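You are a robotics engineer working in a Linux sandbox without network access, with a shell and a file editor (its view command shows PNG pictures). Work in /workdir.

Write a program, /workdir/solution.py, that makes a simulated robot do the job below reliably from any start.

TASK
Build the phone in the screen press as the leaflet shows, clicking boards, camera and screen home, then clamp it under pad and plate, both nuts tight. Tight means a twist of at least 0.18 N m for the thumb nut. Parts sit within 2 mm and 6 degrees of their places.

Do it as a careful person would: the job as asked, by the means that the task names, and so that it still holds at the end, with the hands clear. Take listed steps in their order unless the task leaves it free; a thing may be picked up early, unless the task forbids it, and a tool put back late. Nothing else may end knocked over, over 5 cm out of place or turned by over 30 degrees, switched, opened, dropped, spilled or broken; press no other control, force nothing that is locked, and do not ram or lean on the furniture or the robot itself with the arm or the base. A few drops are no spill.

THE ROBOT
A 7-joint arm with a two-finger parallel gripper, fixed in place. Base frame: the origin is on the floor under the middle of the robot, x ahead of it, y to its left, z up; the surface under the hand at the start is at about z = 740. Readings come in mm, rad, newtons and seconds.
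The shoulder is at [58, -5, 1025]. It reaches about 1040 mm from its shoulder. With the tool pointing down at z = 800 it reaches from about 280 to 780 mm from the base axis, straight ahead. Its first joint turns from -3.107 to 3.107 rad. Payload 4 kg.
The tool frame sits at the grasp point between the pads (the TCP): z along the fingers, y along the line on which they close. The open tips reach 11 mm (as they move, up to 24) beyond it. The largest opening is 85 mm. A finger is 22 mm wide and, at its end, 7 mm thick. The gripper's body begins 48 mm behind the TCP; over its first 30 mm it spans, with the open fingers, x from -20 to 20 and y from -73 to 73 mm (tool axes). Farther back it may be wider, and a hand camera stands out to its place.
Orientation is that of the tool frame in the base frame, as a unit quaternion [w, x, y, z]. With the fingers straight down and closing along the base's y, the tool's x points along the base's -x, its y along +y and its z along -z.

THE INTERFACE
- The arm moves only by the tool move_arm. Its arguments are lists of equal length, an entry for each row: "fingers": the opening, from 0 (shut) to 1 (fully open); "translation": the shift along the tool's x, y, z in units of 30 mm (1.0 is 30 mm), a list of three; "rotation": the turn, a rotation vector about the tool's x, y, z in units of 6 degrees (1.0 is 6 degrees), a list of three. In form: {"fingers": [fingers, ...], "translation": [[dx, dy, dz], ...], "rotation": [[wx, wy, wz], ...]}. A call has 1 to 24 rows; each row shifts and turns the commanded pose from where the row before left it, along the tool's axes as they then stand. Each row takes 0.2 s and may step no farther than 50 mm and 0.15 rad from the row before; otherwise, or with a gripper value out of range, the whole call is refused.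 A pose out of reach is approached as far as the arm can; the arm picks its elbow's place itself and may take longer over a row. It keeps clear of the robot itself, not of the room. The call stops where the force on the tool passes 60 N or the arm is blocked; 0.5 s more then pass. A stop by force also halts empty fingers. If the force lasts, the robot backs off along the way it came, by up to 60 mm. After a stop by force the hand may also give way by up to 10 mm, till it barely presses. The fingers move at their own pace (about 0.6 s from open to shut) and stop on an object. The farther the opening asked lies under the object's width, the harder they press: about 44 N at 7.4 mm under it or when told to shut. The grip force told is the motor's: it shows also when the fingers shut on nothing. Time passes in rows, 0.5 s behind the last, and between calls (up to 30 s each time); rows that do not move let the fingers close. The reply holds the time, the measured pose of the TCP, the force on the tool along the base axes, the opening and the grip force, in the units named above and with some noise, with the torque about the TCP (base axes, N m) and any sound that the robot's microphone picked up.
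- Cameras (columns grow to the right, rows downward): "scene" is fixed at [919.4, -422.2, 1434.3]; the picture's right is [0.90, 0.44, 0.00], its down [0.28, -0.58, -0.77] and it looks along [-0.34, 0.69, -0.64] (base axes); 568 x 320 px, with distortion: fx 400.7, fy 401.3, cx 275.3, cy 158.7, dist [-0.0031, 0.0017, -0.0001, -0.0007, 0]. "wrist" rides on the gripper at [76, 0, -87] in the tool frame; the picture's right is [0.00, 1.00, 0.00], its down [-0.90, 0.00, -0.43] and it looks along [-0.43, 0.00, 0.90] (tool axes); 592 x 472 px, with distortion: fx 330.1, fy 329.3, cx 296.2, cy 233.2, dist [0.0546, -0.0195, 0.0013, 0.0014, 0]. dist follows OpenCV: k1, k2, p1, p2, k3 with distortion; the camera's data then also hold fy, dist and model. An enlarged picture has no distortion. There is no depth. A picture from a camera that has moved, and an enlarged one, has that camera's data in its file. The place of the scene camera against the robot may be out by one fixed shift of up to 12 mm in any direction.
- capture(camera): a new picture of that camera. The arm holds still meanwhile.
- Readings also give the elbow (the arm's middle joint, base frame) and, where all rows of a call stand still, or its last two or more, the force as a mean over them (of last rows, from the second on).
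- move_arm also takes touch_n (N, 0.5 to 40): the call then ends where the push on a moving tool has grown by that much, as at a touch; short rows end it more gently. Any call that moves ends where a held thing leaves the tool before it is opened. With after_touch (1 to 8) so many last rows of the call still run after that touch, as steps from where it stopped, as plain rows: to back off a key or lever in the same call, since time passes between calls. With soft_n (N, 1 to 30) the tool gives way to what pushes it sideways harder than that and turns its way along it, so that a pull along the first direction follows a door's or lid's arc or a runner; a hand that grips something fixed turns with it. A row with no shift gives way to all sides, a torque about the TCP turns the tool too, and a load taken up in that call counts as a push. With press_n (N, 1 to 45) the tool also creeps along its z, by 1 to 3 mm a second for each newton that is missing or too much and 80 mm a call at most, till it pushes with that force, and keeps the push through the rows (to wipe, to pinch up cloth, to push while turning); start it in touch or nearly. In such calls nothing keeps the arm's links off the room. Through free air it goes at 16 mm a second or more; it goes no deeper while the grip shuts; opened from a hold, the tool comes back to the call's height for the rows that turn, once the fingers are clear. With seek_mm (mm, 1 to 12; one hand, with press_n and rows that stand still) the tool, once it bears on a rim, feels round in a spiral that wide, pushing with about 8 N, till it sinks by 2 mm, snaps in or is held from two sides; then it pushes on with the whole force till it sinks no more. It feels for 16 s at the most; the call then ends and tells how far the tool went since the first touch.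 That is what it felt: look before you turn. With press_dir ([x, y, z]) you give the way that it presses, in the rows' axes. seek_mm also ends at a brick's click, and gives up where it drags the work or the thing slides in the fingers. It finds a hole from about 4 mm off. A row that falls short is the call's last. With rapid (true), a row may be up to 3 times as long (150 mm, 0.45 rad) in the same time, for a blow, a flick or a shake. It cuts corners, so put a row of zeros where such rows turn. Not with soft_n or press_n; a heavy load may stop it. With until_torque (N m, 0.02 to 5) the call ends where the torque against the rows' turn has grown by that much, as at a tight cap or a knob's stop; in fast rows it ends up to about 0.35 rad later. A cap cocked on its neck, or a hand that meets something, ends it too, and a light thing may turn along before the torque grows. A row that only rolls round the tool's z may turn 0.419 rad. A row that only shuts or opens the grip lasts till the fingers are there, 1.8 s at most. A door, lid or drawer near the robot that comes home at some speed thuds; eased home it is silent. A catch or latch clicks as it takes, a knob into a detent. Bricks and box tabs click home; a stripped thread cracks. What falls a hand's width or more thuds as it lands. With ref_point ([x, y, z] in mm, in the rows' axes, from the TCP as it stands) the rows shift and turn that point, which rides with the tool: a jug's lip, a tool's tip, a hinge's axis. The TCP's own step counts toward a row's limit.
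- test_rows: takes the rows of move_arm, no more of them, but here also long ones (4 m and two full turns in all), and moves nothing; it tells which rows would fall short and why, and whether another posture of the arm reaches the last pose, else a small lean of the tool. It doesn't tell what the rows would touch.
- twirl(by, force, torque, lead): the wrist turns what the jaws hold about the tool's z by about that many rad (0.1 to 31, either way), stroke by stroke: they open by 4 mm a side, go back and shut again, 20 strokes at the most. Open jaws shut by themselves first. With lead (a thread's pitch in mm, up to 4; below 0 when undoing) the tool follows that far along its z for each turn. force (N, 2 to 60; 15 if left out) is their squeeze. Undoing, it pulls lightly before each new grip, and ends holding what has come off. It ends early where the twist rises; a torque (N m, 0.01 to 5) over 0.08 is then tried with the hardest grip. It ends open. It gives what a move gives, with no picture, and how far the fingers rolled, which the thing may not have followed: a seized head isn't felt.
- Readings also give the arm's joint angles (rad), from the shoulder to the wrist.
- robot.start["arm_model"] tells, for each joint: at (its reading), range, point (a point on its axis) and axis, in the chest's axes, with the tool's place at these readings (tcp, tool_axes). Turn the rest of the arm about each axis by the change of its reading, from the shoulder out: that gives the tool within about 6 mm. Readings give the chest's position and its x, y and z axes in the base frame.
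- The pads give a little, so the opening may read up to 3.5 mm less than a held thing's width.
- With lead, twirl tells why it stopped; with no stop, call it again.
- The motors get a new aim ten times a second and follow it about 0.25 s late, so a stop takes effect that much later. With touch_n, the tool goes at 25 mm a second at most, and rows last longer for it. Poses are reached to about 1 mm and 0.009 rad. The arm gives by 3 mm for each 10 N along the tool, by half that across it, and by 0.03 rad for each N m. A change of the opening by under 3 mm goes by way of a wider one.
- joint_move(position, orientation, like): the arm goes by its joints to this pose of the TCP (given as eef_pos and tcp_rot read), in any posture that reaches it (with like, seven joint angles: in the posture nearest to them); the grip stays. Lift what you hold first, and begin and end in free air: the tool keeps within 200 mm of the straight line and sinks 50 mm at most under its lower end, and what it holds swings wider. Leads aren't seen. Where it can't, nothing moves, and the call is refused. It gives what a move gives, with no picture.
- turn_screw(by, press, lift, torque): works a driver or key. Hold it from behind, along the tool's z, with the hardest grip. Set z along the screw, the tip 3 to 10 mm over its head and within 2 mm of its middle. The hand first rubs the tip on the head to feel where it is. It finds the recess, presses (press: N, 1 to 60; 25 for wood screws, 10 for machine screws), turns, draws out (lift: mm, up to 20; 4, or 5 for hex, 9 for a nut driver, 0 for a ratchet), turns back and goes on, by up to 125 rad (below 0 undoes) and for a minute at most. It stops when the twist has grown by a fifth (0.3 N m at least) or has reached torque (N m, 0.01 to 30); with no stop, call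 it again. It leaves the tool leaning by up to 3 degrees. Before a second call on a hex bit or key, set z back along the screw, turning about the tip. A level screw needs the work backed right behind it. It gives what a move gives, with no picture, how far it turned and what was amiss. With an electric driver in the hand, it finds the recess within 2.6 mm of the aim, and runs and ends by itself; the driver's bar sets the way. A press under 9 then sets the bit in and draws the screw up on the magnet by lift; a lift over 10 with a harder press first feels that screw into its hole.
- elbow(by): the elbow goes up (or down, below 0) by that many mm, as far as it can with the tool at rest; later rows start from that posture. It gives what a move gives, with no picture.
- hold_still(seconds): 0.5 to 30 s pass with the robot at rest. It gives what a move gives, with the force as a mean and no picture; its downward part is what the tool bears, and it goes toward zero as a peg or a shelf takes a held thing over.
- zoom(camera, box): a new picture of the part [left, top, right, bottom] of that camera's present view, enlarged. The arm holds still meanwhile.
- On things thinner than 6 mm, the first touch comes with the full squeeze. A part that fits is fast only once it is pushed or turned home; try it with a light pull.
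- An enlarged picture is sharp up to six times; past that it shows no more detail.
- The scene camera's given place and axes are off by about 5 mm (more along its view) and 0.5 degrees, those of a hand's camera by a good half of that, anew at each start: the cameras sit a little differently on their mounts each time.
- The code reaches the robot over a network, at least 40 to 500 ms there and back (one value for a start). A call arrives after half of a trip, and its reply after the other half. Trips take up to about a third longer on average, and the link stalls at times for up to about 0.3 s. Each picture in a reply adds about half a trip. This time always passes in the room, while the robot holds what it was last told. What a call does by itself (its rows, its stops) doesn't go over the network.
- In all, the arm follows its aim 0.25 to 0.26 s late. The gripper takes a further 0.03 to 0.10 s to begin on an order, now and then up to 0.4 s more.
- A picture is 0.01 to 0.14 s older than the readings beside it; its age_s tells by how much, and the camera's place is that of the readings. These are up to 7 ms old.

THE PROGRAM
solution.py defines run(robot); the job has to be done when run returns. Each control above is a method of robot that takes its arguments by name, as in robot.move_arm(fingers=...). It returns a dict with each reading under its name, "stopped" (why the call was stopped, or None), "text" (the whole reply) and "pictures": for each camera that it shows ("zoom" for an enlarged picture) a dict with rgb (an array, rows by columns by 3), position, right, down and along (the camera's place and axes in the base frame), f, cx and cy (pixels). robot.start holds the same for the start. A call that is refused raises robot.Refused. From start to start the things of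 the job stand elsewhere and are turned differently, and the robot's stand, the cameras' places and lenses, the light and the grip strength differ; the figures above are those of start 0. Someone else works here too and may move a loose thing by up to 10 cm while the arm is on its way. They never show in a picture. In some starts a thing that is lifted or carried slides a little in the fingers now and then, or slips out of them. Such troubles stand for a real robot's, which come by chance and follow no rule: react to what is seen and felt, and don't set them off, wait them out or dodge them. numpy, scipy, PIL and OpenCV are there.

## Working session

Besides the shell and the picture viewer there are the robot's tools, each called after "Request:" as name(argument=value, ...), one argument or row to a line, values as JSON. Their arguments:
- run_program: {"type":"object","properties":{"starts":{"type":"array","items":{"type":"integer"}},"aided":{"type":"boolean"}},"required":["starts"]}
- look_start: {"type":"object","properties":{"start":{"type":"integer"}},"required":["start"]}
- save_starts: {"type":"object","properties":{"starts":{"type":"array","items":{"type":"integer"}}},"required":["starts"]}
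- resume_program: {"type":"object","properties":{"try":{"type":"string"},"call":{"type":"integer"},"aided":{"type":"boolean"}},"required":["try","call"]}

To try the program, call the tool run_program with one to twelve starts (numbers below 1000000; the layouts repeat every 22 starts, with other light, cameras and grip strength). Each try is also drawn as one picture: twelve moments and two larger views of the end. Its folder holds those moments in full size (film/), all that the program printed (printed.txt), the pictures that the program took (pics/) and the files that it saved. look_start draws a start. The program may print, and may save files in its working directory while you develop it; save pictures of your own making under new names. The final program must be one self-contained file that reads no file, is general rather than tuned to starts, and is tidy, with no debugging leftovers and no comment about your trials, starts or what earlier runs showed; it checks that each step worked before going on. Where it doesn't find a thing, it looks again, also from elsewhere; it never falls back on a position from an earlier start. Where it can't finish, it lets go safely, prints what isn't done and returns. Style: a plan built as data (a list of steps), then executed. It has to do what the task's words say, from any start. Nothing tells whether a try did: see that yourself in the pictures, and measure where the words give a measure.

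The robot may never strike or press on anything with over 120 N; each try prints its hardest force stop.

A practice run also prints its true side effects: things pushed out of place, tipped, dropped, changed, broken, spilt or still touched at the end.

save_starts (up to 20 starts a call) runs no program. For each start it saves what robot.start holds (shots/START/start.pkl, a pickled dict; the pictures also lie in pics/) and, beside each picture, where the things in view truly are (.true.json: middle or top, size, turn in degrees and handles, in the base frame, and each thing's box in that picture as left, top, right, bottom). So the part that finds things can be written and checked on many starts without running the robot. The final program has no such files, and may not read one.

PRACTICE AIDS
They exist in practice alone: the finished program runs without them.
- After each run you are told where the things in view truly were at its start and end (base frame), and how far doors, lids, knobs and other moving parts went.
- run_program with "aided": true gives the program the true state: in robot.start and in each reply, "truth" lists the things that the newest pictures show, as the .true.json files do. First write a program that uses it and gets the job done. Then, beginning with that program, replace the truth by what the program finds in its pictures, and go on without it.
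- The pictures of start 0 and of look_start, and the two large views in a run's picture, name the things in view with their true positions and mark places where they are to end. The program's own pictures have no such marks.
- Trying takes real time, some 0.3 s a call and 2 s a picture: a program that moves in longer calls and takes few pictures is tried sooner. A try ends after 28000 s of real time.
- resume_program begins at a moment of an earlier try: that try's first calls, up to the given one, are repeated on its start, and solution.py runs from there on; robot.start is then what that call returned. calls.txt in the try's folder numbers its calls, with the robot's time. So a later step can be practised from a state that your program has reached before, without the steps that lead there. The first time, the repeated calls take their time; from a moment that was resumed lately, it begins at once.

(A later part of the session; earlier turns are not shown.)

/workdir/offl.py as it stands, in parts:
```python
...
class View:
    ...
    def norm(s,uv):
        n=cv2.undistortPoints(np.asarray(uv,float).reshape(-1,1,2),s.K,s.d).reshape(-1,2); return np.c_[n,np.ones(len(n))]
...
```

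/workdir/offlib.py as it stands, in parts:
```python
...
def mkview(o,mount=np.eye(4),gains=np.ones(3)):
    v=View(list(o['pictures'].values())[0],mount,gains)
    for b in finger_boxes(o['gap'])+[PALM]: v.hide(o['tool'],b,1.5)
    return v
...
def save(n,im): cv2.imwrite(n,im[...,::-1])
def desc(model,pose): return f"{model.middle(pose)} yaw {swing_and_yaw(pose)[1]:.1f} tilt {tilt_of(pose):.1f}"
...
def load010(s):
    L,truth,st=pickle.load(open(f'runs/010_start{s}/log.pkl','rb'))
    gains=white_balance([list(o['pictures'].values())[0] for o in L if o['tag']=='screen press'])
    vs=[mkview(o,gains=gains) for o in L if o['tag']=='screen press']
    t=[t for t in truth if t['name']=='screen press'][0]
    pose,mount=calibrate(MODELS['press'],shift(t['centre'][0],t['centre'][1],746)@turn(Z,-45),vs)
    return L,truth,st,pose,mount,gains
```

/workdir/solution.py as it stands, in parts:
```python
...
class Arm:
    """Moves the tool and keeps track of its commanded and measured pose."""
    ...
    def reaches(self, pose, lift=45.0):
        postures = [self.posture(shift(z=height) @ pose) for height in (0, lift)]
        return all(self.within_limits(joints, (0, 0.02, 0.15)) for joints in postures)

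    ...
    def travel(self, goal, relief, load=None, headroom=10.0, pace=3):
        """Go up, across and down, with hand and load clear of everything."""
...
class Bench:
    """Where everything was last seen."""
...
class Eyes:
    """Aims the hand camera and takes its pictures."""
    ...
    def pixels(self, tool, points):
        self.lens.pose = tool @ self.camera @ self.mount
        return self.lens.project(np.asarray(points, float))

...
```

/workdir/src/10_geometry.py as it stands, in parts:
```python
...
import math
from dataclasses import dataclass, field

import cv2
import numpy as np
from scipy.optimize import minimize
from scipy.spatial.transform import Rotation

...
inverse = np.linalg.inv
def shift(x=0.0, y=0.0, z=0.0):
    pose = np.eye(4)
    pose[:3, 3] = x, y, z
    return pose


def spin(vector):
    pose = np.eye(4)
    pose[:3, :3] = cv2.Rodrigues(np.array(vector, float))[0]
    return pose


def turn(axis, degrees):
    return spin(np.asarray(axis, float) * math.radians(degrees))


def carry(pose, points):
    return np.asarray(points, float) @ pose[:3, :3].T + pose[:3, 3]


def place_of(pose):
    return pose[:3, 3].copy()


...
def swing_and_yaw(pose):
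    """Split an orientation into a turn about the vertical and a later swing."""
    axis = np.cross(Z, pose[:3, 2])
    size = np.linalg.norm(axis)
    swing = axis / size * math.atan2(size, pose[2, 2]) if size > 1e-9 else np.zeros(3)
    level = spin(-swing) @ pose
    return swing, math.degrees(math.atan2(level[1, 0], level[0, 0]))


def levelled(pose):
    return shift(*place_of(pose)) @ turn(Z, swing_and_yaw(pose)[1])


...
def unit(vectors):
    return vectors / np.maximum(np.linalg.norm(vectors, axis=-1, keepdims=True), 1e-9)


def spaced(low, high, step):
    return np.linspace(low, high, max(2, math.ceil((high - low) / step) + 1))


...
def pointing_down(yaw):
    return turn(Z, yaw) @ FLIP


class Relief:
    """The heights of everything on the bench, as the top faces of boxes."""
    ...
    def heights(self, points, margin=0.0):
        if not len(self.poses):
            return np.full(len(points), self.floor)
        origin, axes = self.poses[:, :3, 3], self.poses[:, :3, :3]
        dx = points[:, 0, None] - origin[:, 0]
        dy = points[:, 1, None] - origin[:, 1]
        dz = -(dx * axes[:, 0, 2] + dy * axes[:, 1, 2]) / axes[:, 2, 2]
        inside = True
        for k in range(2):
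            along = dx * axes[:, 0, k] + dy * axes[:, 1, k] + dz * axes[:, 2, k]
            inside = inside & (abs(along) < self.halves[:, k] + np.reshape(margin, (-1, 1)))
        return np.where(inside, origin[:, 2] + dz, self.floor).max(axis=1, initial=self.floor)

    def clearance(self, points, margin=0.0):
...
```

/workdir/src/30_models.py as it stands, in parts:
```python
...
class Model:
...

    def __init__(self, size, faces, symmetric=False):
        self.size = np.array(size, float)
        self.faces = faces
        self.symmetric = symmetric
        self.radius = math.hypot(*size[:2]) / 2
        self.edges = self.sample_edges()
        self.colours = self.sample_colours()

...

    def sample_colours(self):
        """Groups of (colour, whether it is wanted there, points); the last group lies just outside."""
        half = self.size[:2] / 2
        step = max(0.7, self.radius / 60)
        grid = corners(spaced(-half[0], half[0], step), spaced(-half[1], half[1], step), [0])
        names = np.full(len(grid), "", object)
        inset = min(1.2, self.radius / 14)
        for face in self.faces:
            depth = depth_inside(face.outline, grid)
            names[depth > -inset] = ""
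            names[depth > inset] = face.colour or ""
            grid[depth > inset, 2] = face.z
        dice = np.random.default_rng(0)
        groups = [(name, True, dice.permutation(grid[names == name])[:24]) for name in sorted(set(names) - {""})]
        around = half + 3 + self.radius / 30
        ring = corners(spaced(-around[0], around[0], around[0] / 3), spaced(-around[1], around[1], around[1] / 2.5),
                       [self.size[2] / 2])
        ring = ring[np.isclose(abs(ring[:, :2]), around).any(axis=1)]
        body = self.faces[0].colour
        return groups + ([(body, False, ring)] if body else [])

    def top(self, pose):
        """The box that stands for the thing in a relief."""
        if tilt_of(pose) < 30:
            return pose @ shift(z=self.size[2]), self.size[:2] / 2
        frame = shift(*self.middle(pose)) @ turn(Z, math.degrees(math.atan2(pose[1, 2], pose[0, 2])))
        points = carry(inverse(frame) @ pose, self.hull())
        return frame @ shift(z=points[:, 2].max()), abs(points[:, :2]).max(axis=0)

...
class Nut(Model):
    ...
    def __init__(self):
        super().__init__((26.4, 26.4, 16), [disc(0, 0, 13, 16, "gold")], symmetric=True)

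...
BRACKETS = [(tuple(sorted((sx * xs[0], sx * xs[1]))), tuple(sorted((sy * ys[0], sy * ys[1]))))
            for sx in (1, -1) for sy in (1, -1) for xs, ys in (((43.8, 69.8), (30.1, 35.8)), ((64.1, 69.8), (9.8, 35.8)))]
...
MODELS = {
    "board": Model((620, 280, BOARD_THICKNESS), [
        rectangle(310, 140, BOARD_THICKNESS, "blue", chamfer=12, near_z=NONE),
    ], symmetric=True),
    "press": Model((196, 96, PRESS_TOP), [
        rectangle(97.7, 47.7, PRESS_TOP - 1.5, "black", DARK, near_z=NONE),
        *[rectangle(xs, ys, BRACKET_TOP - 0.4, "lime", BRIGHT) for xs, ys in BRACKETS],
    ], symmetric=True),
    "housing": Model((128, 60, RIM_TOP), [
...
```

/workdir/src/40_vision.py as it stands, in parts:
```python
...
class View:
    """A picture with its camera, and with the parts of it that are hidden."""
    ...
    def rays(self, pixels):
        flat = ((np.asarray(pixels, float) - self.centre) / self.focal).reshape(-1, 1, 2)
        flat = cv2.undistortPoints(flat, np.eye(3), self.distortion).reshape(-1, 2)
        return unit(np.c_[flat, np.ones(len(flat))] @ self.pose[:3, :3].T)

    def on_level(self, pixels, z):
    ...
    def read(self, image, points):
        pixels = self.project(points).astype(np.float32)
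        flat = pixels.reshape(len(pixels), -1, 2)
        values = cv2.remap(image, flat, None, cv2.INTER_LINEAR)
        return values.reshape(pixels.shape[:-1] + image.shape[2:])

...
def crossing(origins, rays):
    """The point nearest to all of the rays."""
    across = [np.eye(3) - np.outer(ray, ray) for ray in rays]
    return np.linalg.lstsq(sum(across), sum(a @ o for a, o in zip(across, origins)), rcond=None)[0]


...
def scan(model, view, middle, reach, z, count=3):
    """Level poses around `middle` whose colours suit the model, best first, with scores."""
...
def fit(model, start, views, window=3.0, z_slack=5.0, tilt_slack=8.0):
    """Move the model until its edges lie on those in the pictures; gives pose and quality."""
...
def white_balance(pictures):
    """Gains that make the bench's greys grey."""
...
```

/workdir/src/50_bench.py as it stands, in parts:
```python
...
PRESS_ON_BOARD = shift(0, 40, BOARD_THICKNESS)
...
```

View /workdir/v/a.png

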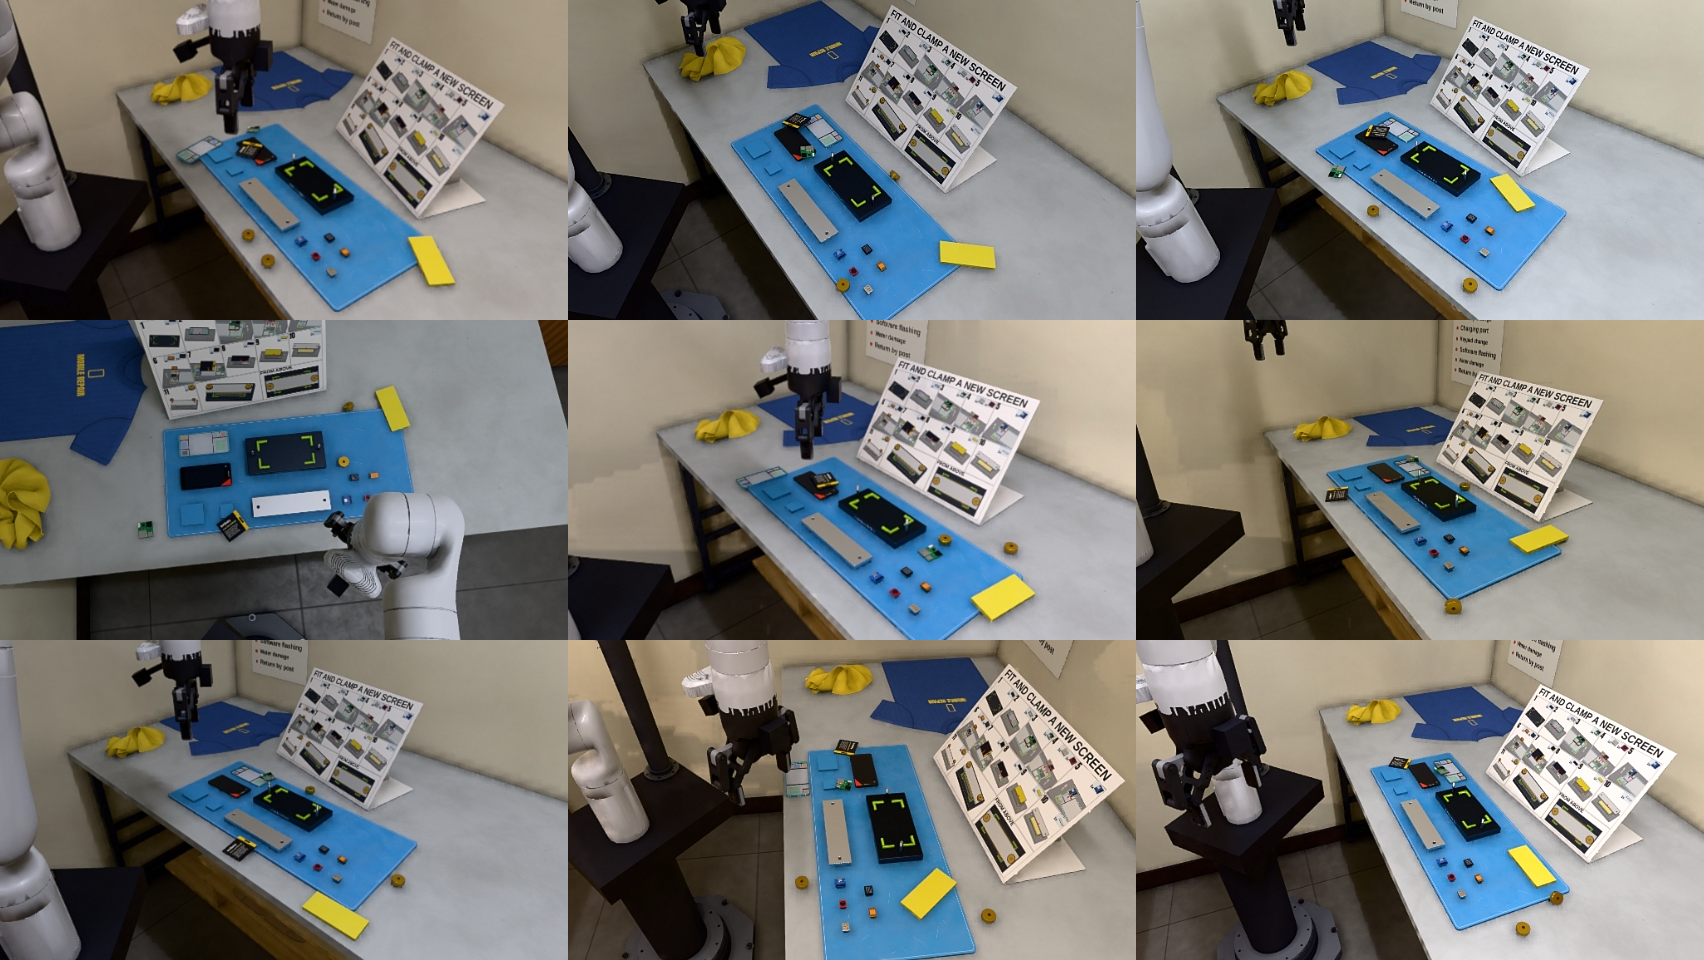

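```bash
cd /workdir; cat > t10.py <<'E'
from offlib import *
import time
P={0:(647,272),1:(576,272),2:(576,272),4:(576,343),5:(576,414),6:(612,378),7:(506,414),8:(541,378),9:(612,237)}
for s in range(10):
    st=pickle.load(open(f'shots/{s}/start.pkl','rb')); pic=st['pictures']['scene']
    for gains in (np.ones(3),white_balance([pic])):
        v=View(pic,gains=gains); t=time.time()
        c=scan(MODELS['board'],v,np.array([400,0,0]),650,740,2)
        pose,q=fit(MODELS['board'],c[0][1],[v],16,.01,.01)
        pr=scan(MODELS['press'],v,place_of(pose),150,746,2)
        print(s,gains,[round(a,2) for a,_ in c],desc(MODELS['board'],c[0][1]),'|',carry(pose@turn(Z,180*(pose[:3,1]@place_of(pose)<0)),(0,40,0))[:2],round(swing_and_yaw(pose)[1],1),round(q,2),P.get(s),[round(a,2) for a,_ in pr],place_of(pr[0][1])[:2],round(time.time()-t,1))
E
python t10.py
cat > t11.py <<'E'
from offlib import *
import time
def textured_points(views):
    sift=cv2.SIFT_create(); feats=[]
    for v in views:
        grey=(np.clip(v.rgb.mean(axis=2),0,1)*255).astype(np.uint8)
        k,d=sift.detectAndCompute(grey,(v.open>0.9).astype(np.uint8))
        feats.append((v.eye,v.rays([p.pt for p in k]),d))
    pts=[]
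    for (e0,r0,d0),(e1,r1,d1) in itertools.combinations(feats,2):
        for a,b in cv2.BFMatcher().knnMatch(d0,d1,k=2):
            if a.distance<0.75*b.distance:
                ra,rb=r0[a.queryIdx],r1[a.trainIdx]
                p=crossing([e0,e1],[ra,rb])
                if ra@rb<0.99 and np.linalg.norm(np.cross(p-e0,ra))<2.5: pts.append(p)
    return np.array(pts)
ims=[]
for s in (1,2,4,5,6,8,9):
    L,truth,st,press,mount,gains=load010(s)
    vs=[mkview(o,mount,gains) for o in L if o['tag']=='survey']; t=time.time()
    B=press@inverse(PRESS_ON_BOARD); p=carry(inverse(B),textured_points(vs))
    hi=p[(p[:,2]>25)&(p[:,1]>120)&(abs(p[:,0])<450)]
    print(s,len(vs),len(p),len(hi),hi.min(axis=0) if len(hi) else '',hi.max(axis=0) if len(hi) else '',round(time.time()-t,1),[t for t in truth if 'leaf' in t['name']])
    if s in(1,6): ims.append(np.hstack([cv2.resize(np.clip(v.rgb,0,1),(330,263)) for v in vs]))
save('v/a.png',(np.vstack(ims)*255).astype(np.uint8))
E
python t11.py
```

```text
0 [1. 1. 1.] [0.88, 0.81] [640.94 240.94 743.  ] yaw 135.0 tilt 0.0 | [664.07 266.82] 134.8 0.73 (647, 272) [0.83, 0.59] [653.88 279.55] 0.1
0 [0.98 0.99 1.02] [0.88, 0.81] [640.94 240.94 743.  ] yaw 135.0 tilt 0.0 | [664.13 266.77] 134.8 0.73 (647, 272) [0.83, 0.59] [653.94 279.5 ] 0.1
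1 [1. 1. 1.] [0.86, 0.83] [555.9  240.94 743.  ] yaw 135.0 tilt 0.0 | [583.05 270.51] 135.3 0.77 (576, 272) [0.77, 0.62] [577.67 278.44] 0.1
1 [0.95 1.   1.05] [0.86, 0.83] [555.9  255.11 743.  ] yaw 135.0 tilt 0.0 | [581.62 280.07] 136.7 0.3 (576, 272) [0.77, 0.62] [576.94 273.68] 0.1
2 [1. 1. 1.] [0.84, 0.79] [541.73 240.94 743.  ] yaw 135.0 tilt 0.0 | [565.77 265.15] 135.2 0.59 (576, 272) [0.83, 0.57] [573.96 259.5 ] 0.1
2 [1.   1.   0.99] [0.84, 0.79] [541.73 240.94 743.  ] yaw 135.0 tilt 0.0 | [565.77 265.16] 135.2 0.59 (576, 272) [0.83, 0.57] [573.97 259.5 ] 0.1
3 [1. 1. 1.] [0.82, 0.82] [598.42 226.76 743.  ] yaw 100.0 tilt 0.0 | [637.61 231.99] 97.7 0.22 None [0.75, 0.6] [575.25 262.98] 0.1
3 [1.01 1.   0.98] [0.82, 0.82] [598.42 226.76 743.  ] yaw 100.0 tilt 0.0 | [637.76 231.99] 97.7 0.21 None [0.76, 0.6] [575.39 262.99] 0.1
4 [1. 1. 1.] [0.89, 0.78] [541.73 325.97 743.  ] yaw 135.0 tilt 0.0 | [569.23 355.13] 138.0 0.27 (576, 343) [0.82, 0.55] [565.18 343.6 ] 0.1
4 [1.03 1.   0.98] [0.88, 0.78] [541.73 325.97 743.  ] yaw 135.0 tilt 0.0 | [569.17 354.91] 137.9 0.27 (576, 343) [0.83, 0.56] [565.1  343.41] 0.1
5 [1. 1. 1.] [0.85, 0.8] [555.9  354.32 743.  ] yaw 135.0 tilt 0.0 | [586.46 379.15] 131.1 0.23 (576, 414) [0.79, 0.63] [569.97 380.13] 0.1
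5 [0.93 0.99 1.09] [0.84, 0.8] [555.9  354.32 743.  ] yaw 135.0 tilt 0.0 | [586.05 379.11] 131.3 0.23 (576, 414) [0.78, 0.62] [569.65 379.97] 0.1
6 [1. 1. 1.] [0.83, 0.82] [768.49 325.97 743.  ] yaw 60.0 tilt 0.0 | [802.8  304.63] 58.6 0.26 (612, 378) [0.72, 0.61] [623.16 380.04] 0.1
6 [0.89 0.97 1.18] [0.82, 0.8] [768.49 325.97 743.  ] yaw 60.0 tilt 0.0 | [802.9  305.35] 58.7 0.24 (612, 378) [0.7, 0.6] [623.21 380.67] 0.1
7 [1. 1. 1.] [0.87, 0.86] [485.04 396.84 743.  ] yaw 135.0 tilt 0.0 | [514.74 421.96] 131.4 0.28 (506, 414) [0.72, 0.61] [498.4  418.22] 0.1
7 [0.99 1.   1.  ] [0.88, 0.86] [485.04 396.84 743.  ] yaw 135.0 tilt 0.0 | [514.62 422.48] 131.7 0.25 (506, 414) [0.72, 0.62] [498.41 418.58] 0.1
8 [1. 1. 1.] [0.81, 0.79] [300.79 524.39 743.  ] yaw 150.0 tilt 0.0 | [320.57 558.92] 150.0 0.14 (541, 378) [0.58, 0.51] [441.55 460.61] 0.1
8 [0.92 0.99 1.09] [0.81, 0.79] [300.79 524.39 743.  ] yaw 150.0 tilt 0.0 | [320.7 558.9] 150.0 0.14 (541, 378) [0.58, 0.5] [441.68 460.59] 0.1
9 [1. 1. 1.] [0.83, 0.8] [584.25 184.25 743.  ] yaw 130.0 tilt 0.0 | [612.   211.38] 134.3 0.53 (612, 237) [0.8, 0.6] [615.18 219.84] 0.1
9 [0.96 1.   1.04] [0.83, 0.8] [584.25 184.25 743.  ] yaw 130.0 tilt 0.0 | [612.08 211.16] 134.3 0.54 (612, 237) [0.8, 0.59] [615.27 219.61] 0.1
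1 6 151 8 [-103.32  190.33   25.46] [ 204.46  580.95 1265.16] 0.4 [{'name': 'screen leaflet', 'centre': [795.0, 438.0, 873.0], 'size': [420.0, 193.0, 265.0], 'yaw': -59.0, 'tilt': 0, 'foot_top_z': [740.0, 1005.0]}]
2 6 208 0   0.3 [{'name': 'screen leaflet', 'centre': [725.0, 508.0, 873.0], 'size': [420.0, 193.0, 265.0], 'yaw': -45.0, 'tilt': 0, 'foot_top_z': [740.0, 1005.0]}]
4 6 223 5 [-253.59  202.72   25.56] [   1.95  614.95 1095.58] 0.3 [{'name': 'screen leaflet', 'centre': [683.0, 577.0, 873.0], 'size': [420.0, 193.0, 265.0], 'yaw': -39.0, 'tilt': 0, 'foot_top_z': [740.0, 1005.0]}]
5 6 143 8 [-209.52  187.96   28.14] [ 123.68  572.3  1261.04] 0.3 [{'name': 'screen leaflet', 'centre': [711.0, 635.0, 873.0], 'size': [420.0, 193.0, 265.0], 'yaw': -43.0, 'tilt': 0, 'foot_top_z': [740.0, 1005.0]}]
6 5 112 1 [ 72.17 191.63  27.32] [ 72.17 191.63  27.32] 0.3 [{'name': 'screen leaflet', 'centre': [776.0, 551.0, 873.0], 'size': [420.0, 193.0, 265.0], 'yaw': -45.0, 'tilt': 0, 'foot_top_z': [740.0, 1005.0]}]
8 6 152 3 [-265.42  236.7    25.67] [  40.69  807.53 1399.12] 0.4 [{'name': 'screen leaflet', 'centre': [704.0, 605.0, 873.0], 'size': [420.0, 193.0, 265.0], 'yaw': -40.0, 'tilt': 0, 'foot_top_z': [740.0, 1005.0]}]
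9 6 228 17 [-256.02  191.07   25.48] [ 408.62  608.73 1084.25] 0.3 [{'name': 'screen leaflet', 'centre': [829.0, 396.0, 873.0], 'size': [420.0, 193.0, 265.0], 'yaw': -40.0, 'tilt': 0, 'foot_top_z': [740.0, 1005.0]}]Traceback (most recent call last):
  File "/workdir/t11.py", line 25, in <module>
    save('v/a.png',(np.vstack(ims)*255).astype(np.uint8))
                    ~~~~~~~~~^^^^^
    return _nx.concatenate(arrs, 0, dtype=dtype, casting=casting)
           ~~~~~~~~~~~~~~~^^^^^^^^^^^^^^^^^^^^^^^^^^^^^^^^^^^^^^^
ValueError: all the input array dimensions except for the concatenation axis must match exactly, but along dimension 1, the array at index 0 has size 1980 and the array at index 1 has size 1650
```

View /workdir/v/a.png

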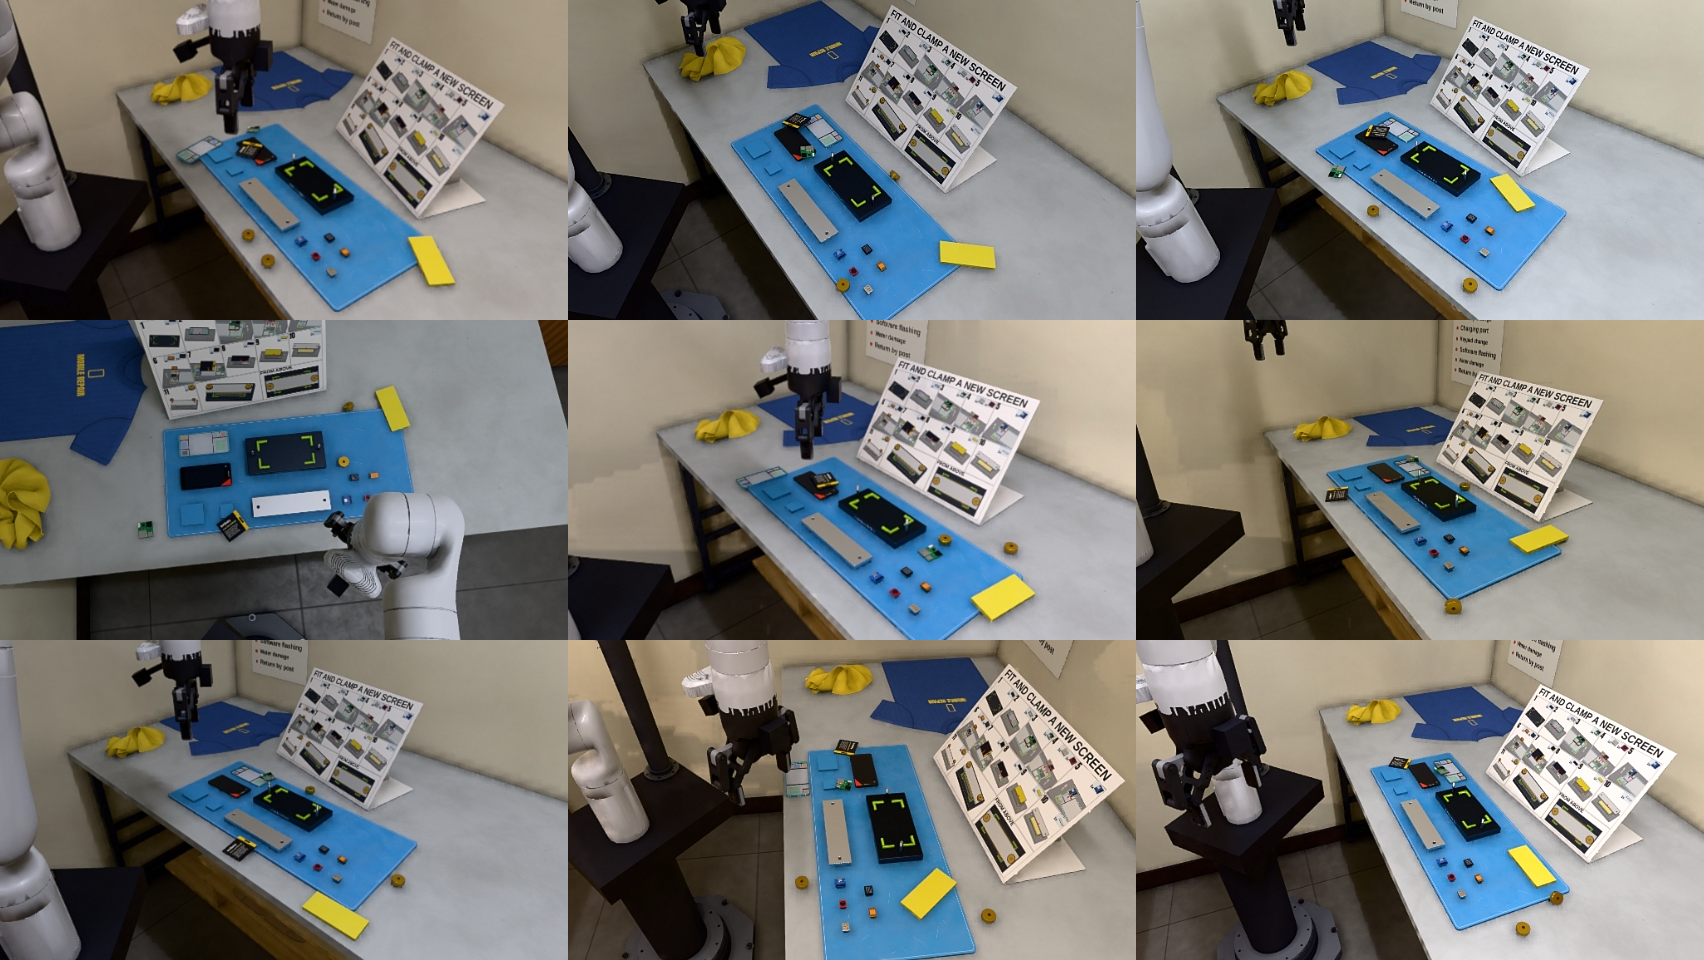

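```bash
cd /workdir; cp -r src src_v1; python - <<'E'
import re
def sub(f,a,b,n=1):
    s=open(f).read(); assert a in s,(f,a); open(f,'w').write(s.replace(a,b,n))
g='src/10_geometry.py'
sub(g,"from dataclasses import dataclass, field\n","from dataclasses import dataclass\n")
sub(g,"from scipy.optimize import minimize\n","")
sub(g,'''        inside = True
        for k in range(2):
            along = dx * axes[:, 0, k] + dy * axes[:, 1, k] + dz * axes[:, 2, k]
            inside = inside & (abs(along) < self.halves[:, k] + np.reshape(margin, (-1, 1)))
        return np.where(inside, origin[:, 2] + dz, self.floor).max(axis=1, initial=self.floor)
''','''        inside, margin = True, np.reshape(margin, (-1, 1))
        for k in range(2):
            along = dx * axes[:, 0, k] + dy * axes[:, 1, k] + dz * axes[:, 2, k]
            inside = inside & (abs(along) < self.halves[:, k] + margin / axes[:, 2, 2] ** k)
        slope = np.hypot(axes[:, 0, 2], axes[:, 1, 2]) / axes[:, 2, 2]
        return np.where(inside, origin[:, 2] + dz + margin * slope, self.floor).max(axis=1, initial=self.floor)
''')
sub(g,'''def levelled(pose):
    return shift(*place_of(pose)) @ turn(Z, swing_and_yaw(pose)[1])
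''','''def yaw_of(pose):
    return swing_and_yaw(pose)[1]


def heading_of(vector):
    return math.degrees(math.atan2(vector[1], vector[0]))


def level_pose(place, yaw):
    return shift(*place) @ turn(Z, yaw)
''')
sub(g,'''    level = spin(-swing) @ pose
    return swing, math.degrees(math.atan2(level[1, 0], level[0, 0]))
''','''    return swing, heading_of((spin(-swing) @ pose)[:, 0])
''')
sub(g,'''def spaced(low''','''def flat(vector):
    return vector * np.array([1.0, 1.0, 0.0])


def spaced(low''')
m='src/30_models.py'
sub(m,"def __init__(self, size, faces, symmetric=False):","def __init__(self, size, faces, symmetric=False, stands_on=None):")
sub(m,"self.colours = self.sample_colours()","self.colours = self.sample_colours(stands_on)")
sub(m,"def sample_colours(self):","def sample_colours(self, stands_on):")
sub(m,'''        body = self.faces[0].colour
        return''','''        body = self.faces[0].colour
        if stands_on:
            return groups + [(stands_on, True, ring)]
        return''')
sub(m,'''for xs, ys in BRACKETS],
    ], symmetric=True),''','''for xs, ys in BRACKETS],
    ], symmetric=True, stands_on="blue"),''')
sub(m,"turn(Z, math.degrees(math.atan2(pose[1, 2], pose[0, 2])))","turn(Z, heading_of(pose[:3, 2]))")
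v='src/40_vision.py'
s=open(v).read().replace("swing_and_yaw(pose)[1]","yaw_of(pose)").replace("flat = pixels.reshape(len(pixels), -1, 2)\n        values = cv2.remap(image, flat, None","values = cv2.remap(image, pixels.reshape(len(pixels), -1, 2), None")
s=s.replace('''        flat = ((np.asarray(pixels, float) - self.centre) / self.focal).reshape(-1, 1, 2)
        flat = cv2.undistortPoints(flat, np.eye(3), self.distortion).reshape(-1, 2)
        return unit(np.c_[flat, np.ones(len(flat))] @ self.pose[:3, :3].T)
''','''        bent = ((np.asarray(pixels, float) - self.centre) / self.focal).reshape(-1, 1, 2)
        straight = cv2.undistortPoints(bent, np.eye(3), self.distortion).reshape(-1, 2)
        return unit(np.c_[straight, np.ones(len(straight))] @ self.pose[:3, :3].T)
''')
open(v,'w').write(s)
E
cat > dev_survey.py <<'E'
import pickle
def run(robot):
    arm=Arm(robot); bench=Bench([]); eyes=Eyes(robot,arm,bench)
    v=View(robot.start['pictures']['scene'])
    c=scan(MODELS['press'],v,np.array([400,0,0]),650,746,2); print([(round(a,2),place_of(p)) for a,p in c])
    p=c[0][1]; p=p@turn(Z,180*(p[:3,1]@flat(place_of(p))<0)); B=p@inverse(PRESS_ON_BOARD)
    log=[]; truth={}
    for eye,pt in (((-430,0),(-230,0,0)),((-170,0),(30,0,0)),((90,-20),(290,0,0)),((-80,0),(-280,0,0)),((330,-40),(130,0,0)),((280,-110),(-20,240,100)),((170,-110),(-20,240,100))):
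        eye=carry(B,(*eye,450)); pt=carry(B,pt)
        for pull in range(0,250,30):
            e=eye-pull*unit(flat(eye)); sight=unit(pt-e)
            lean=math.degrees(math.acos(eyes.camera[2,2])-math.acos(-sight[2]))
            tool=pointing_down(heading_of(sight))@turn(Y,lean); tool=shift(*(e-carry(tool,place_of(eyes.camera))))@tool
            if arm.reaches(tool,0): break
        print(pull,lean,place_of(tool))
        arm.travel(tool,Relief(1010,[])); o=robot.capture(camera='wrist'); o['tool']=arm.pose; o['gap']=arm.gap; o['tag']='survey'
        for t in o.pop('truth'): truth[t['name'],tuple(t['centre'])]=t
        log.append(o)
    pickle.dump((log,list(truth.values()),robot.start),open('log.pkl','wb'))
E
cat src/*.py dev_survey.py > solution.py; python -c "import solution"
```

```text
(no output)
```

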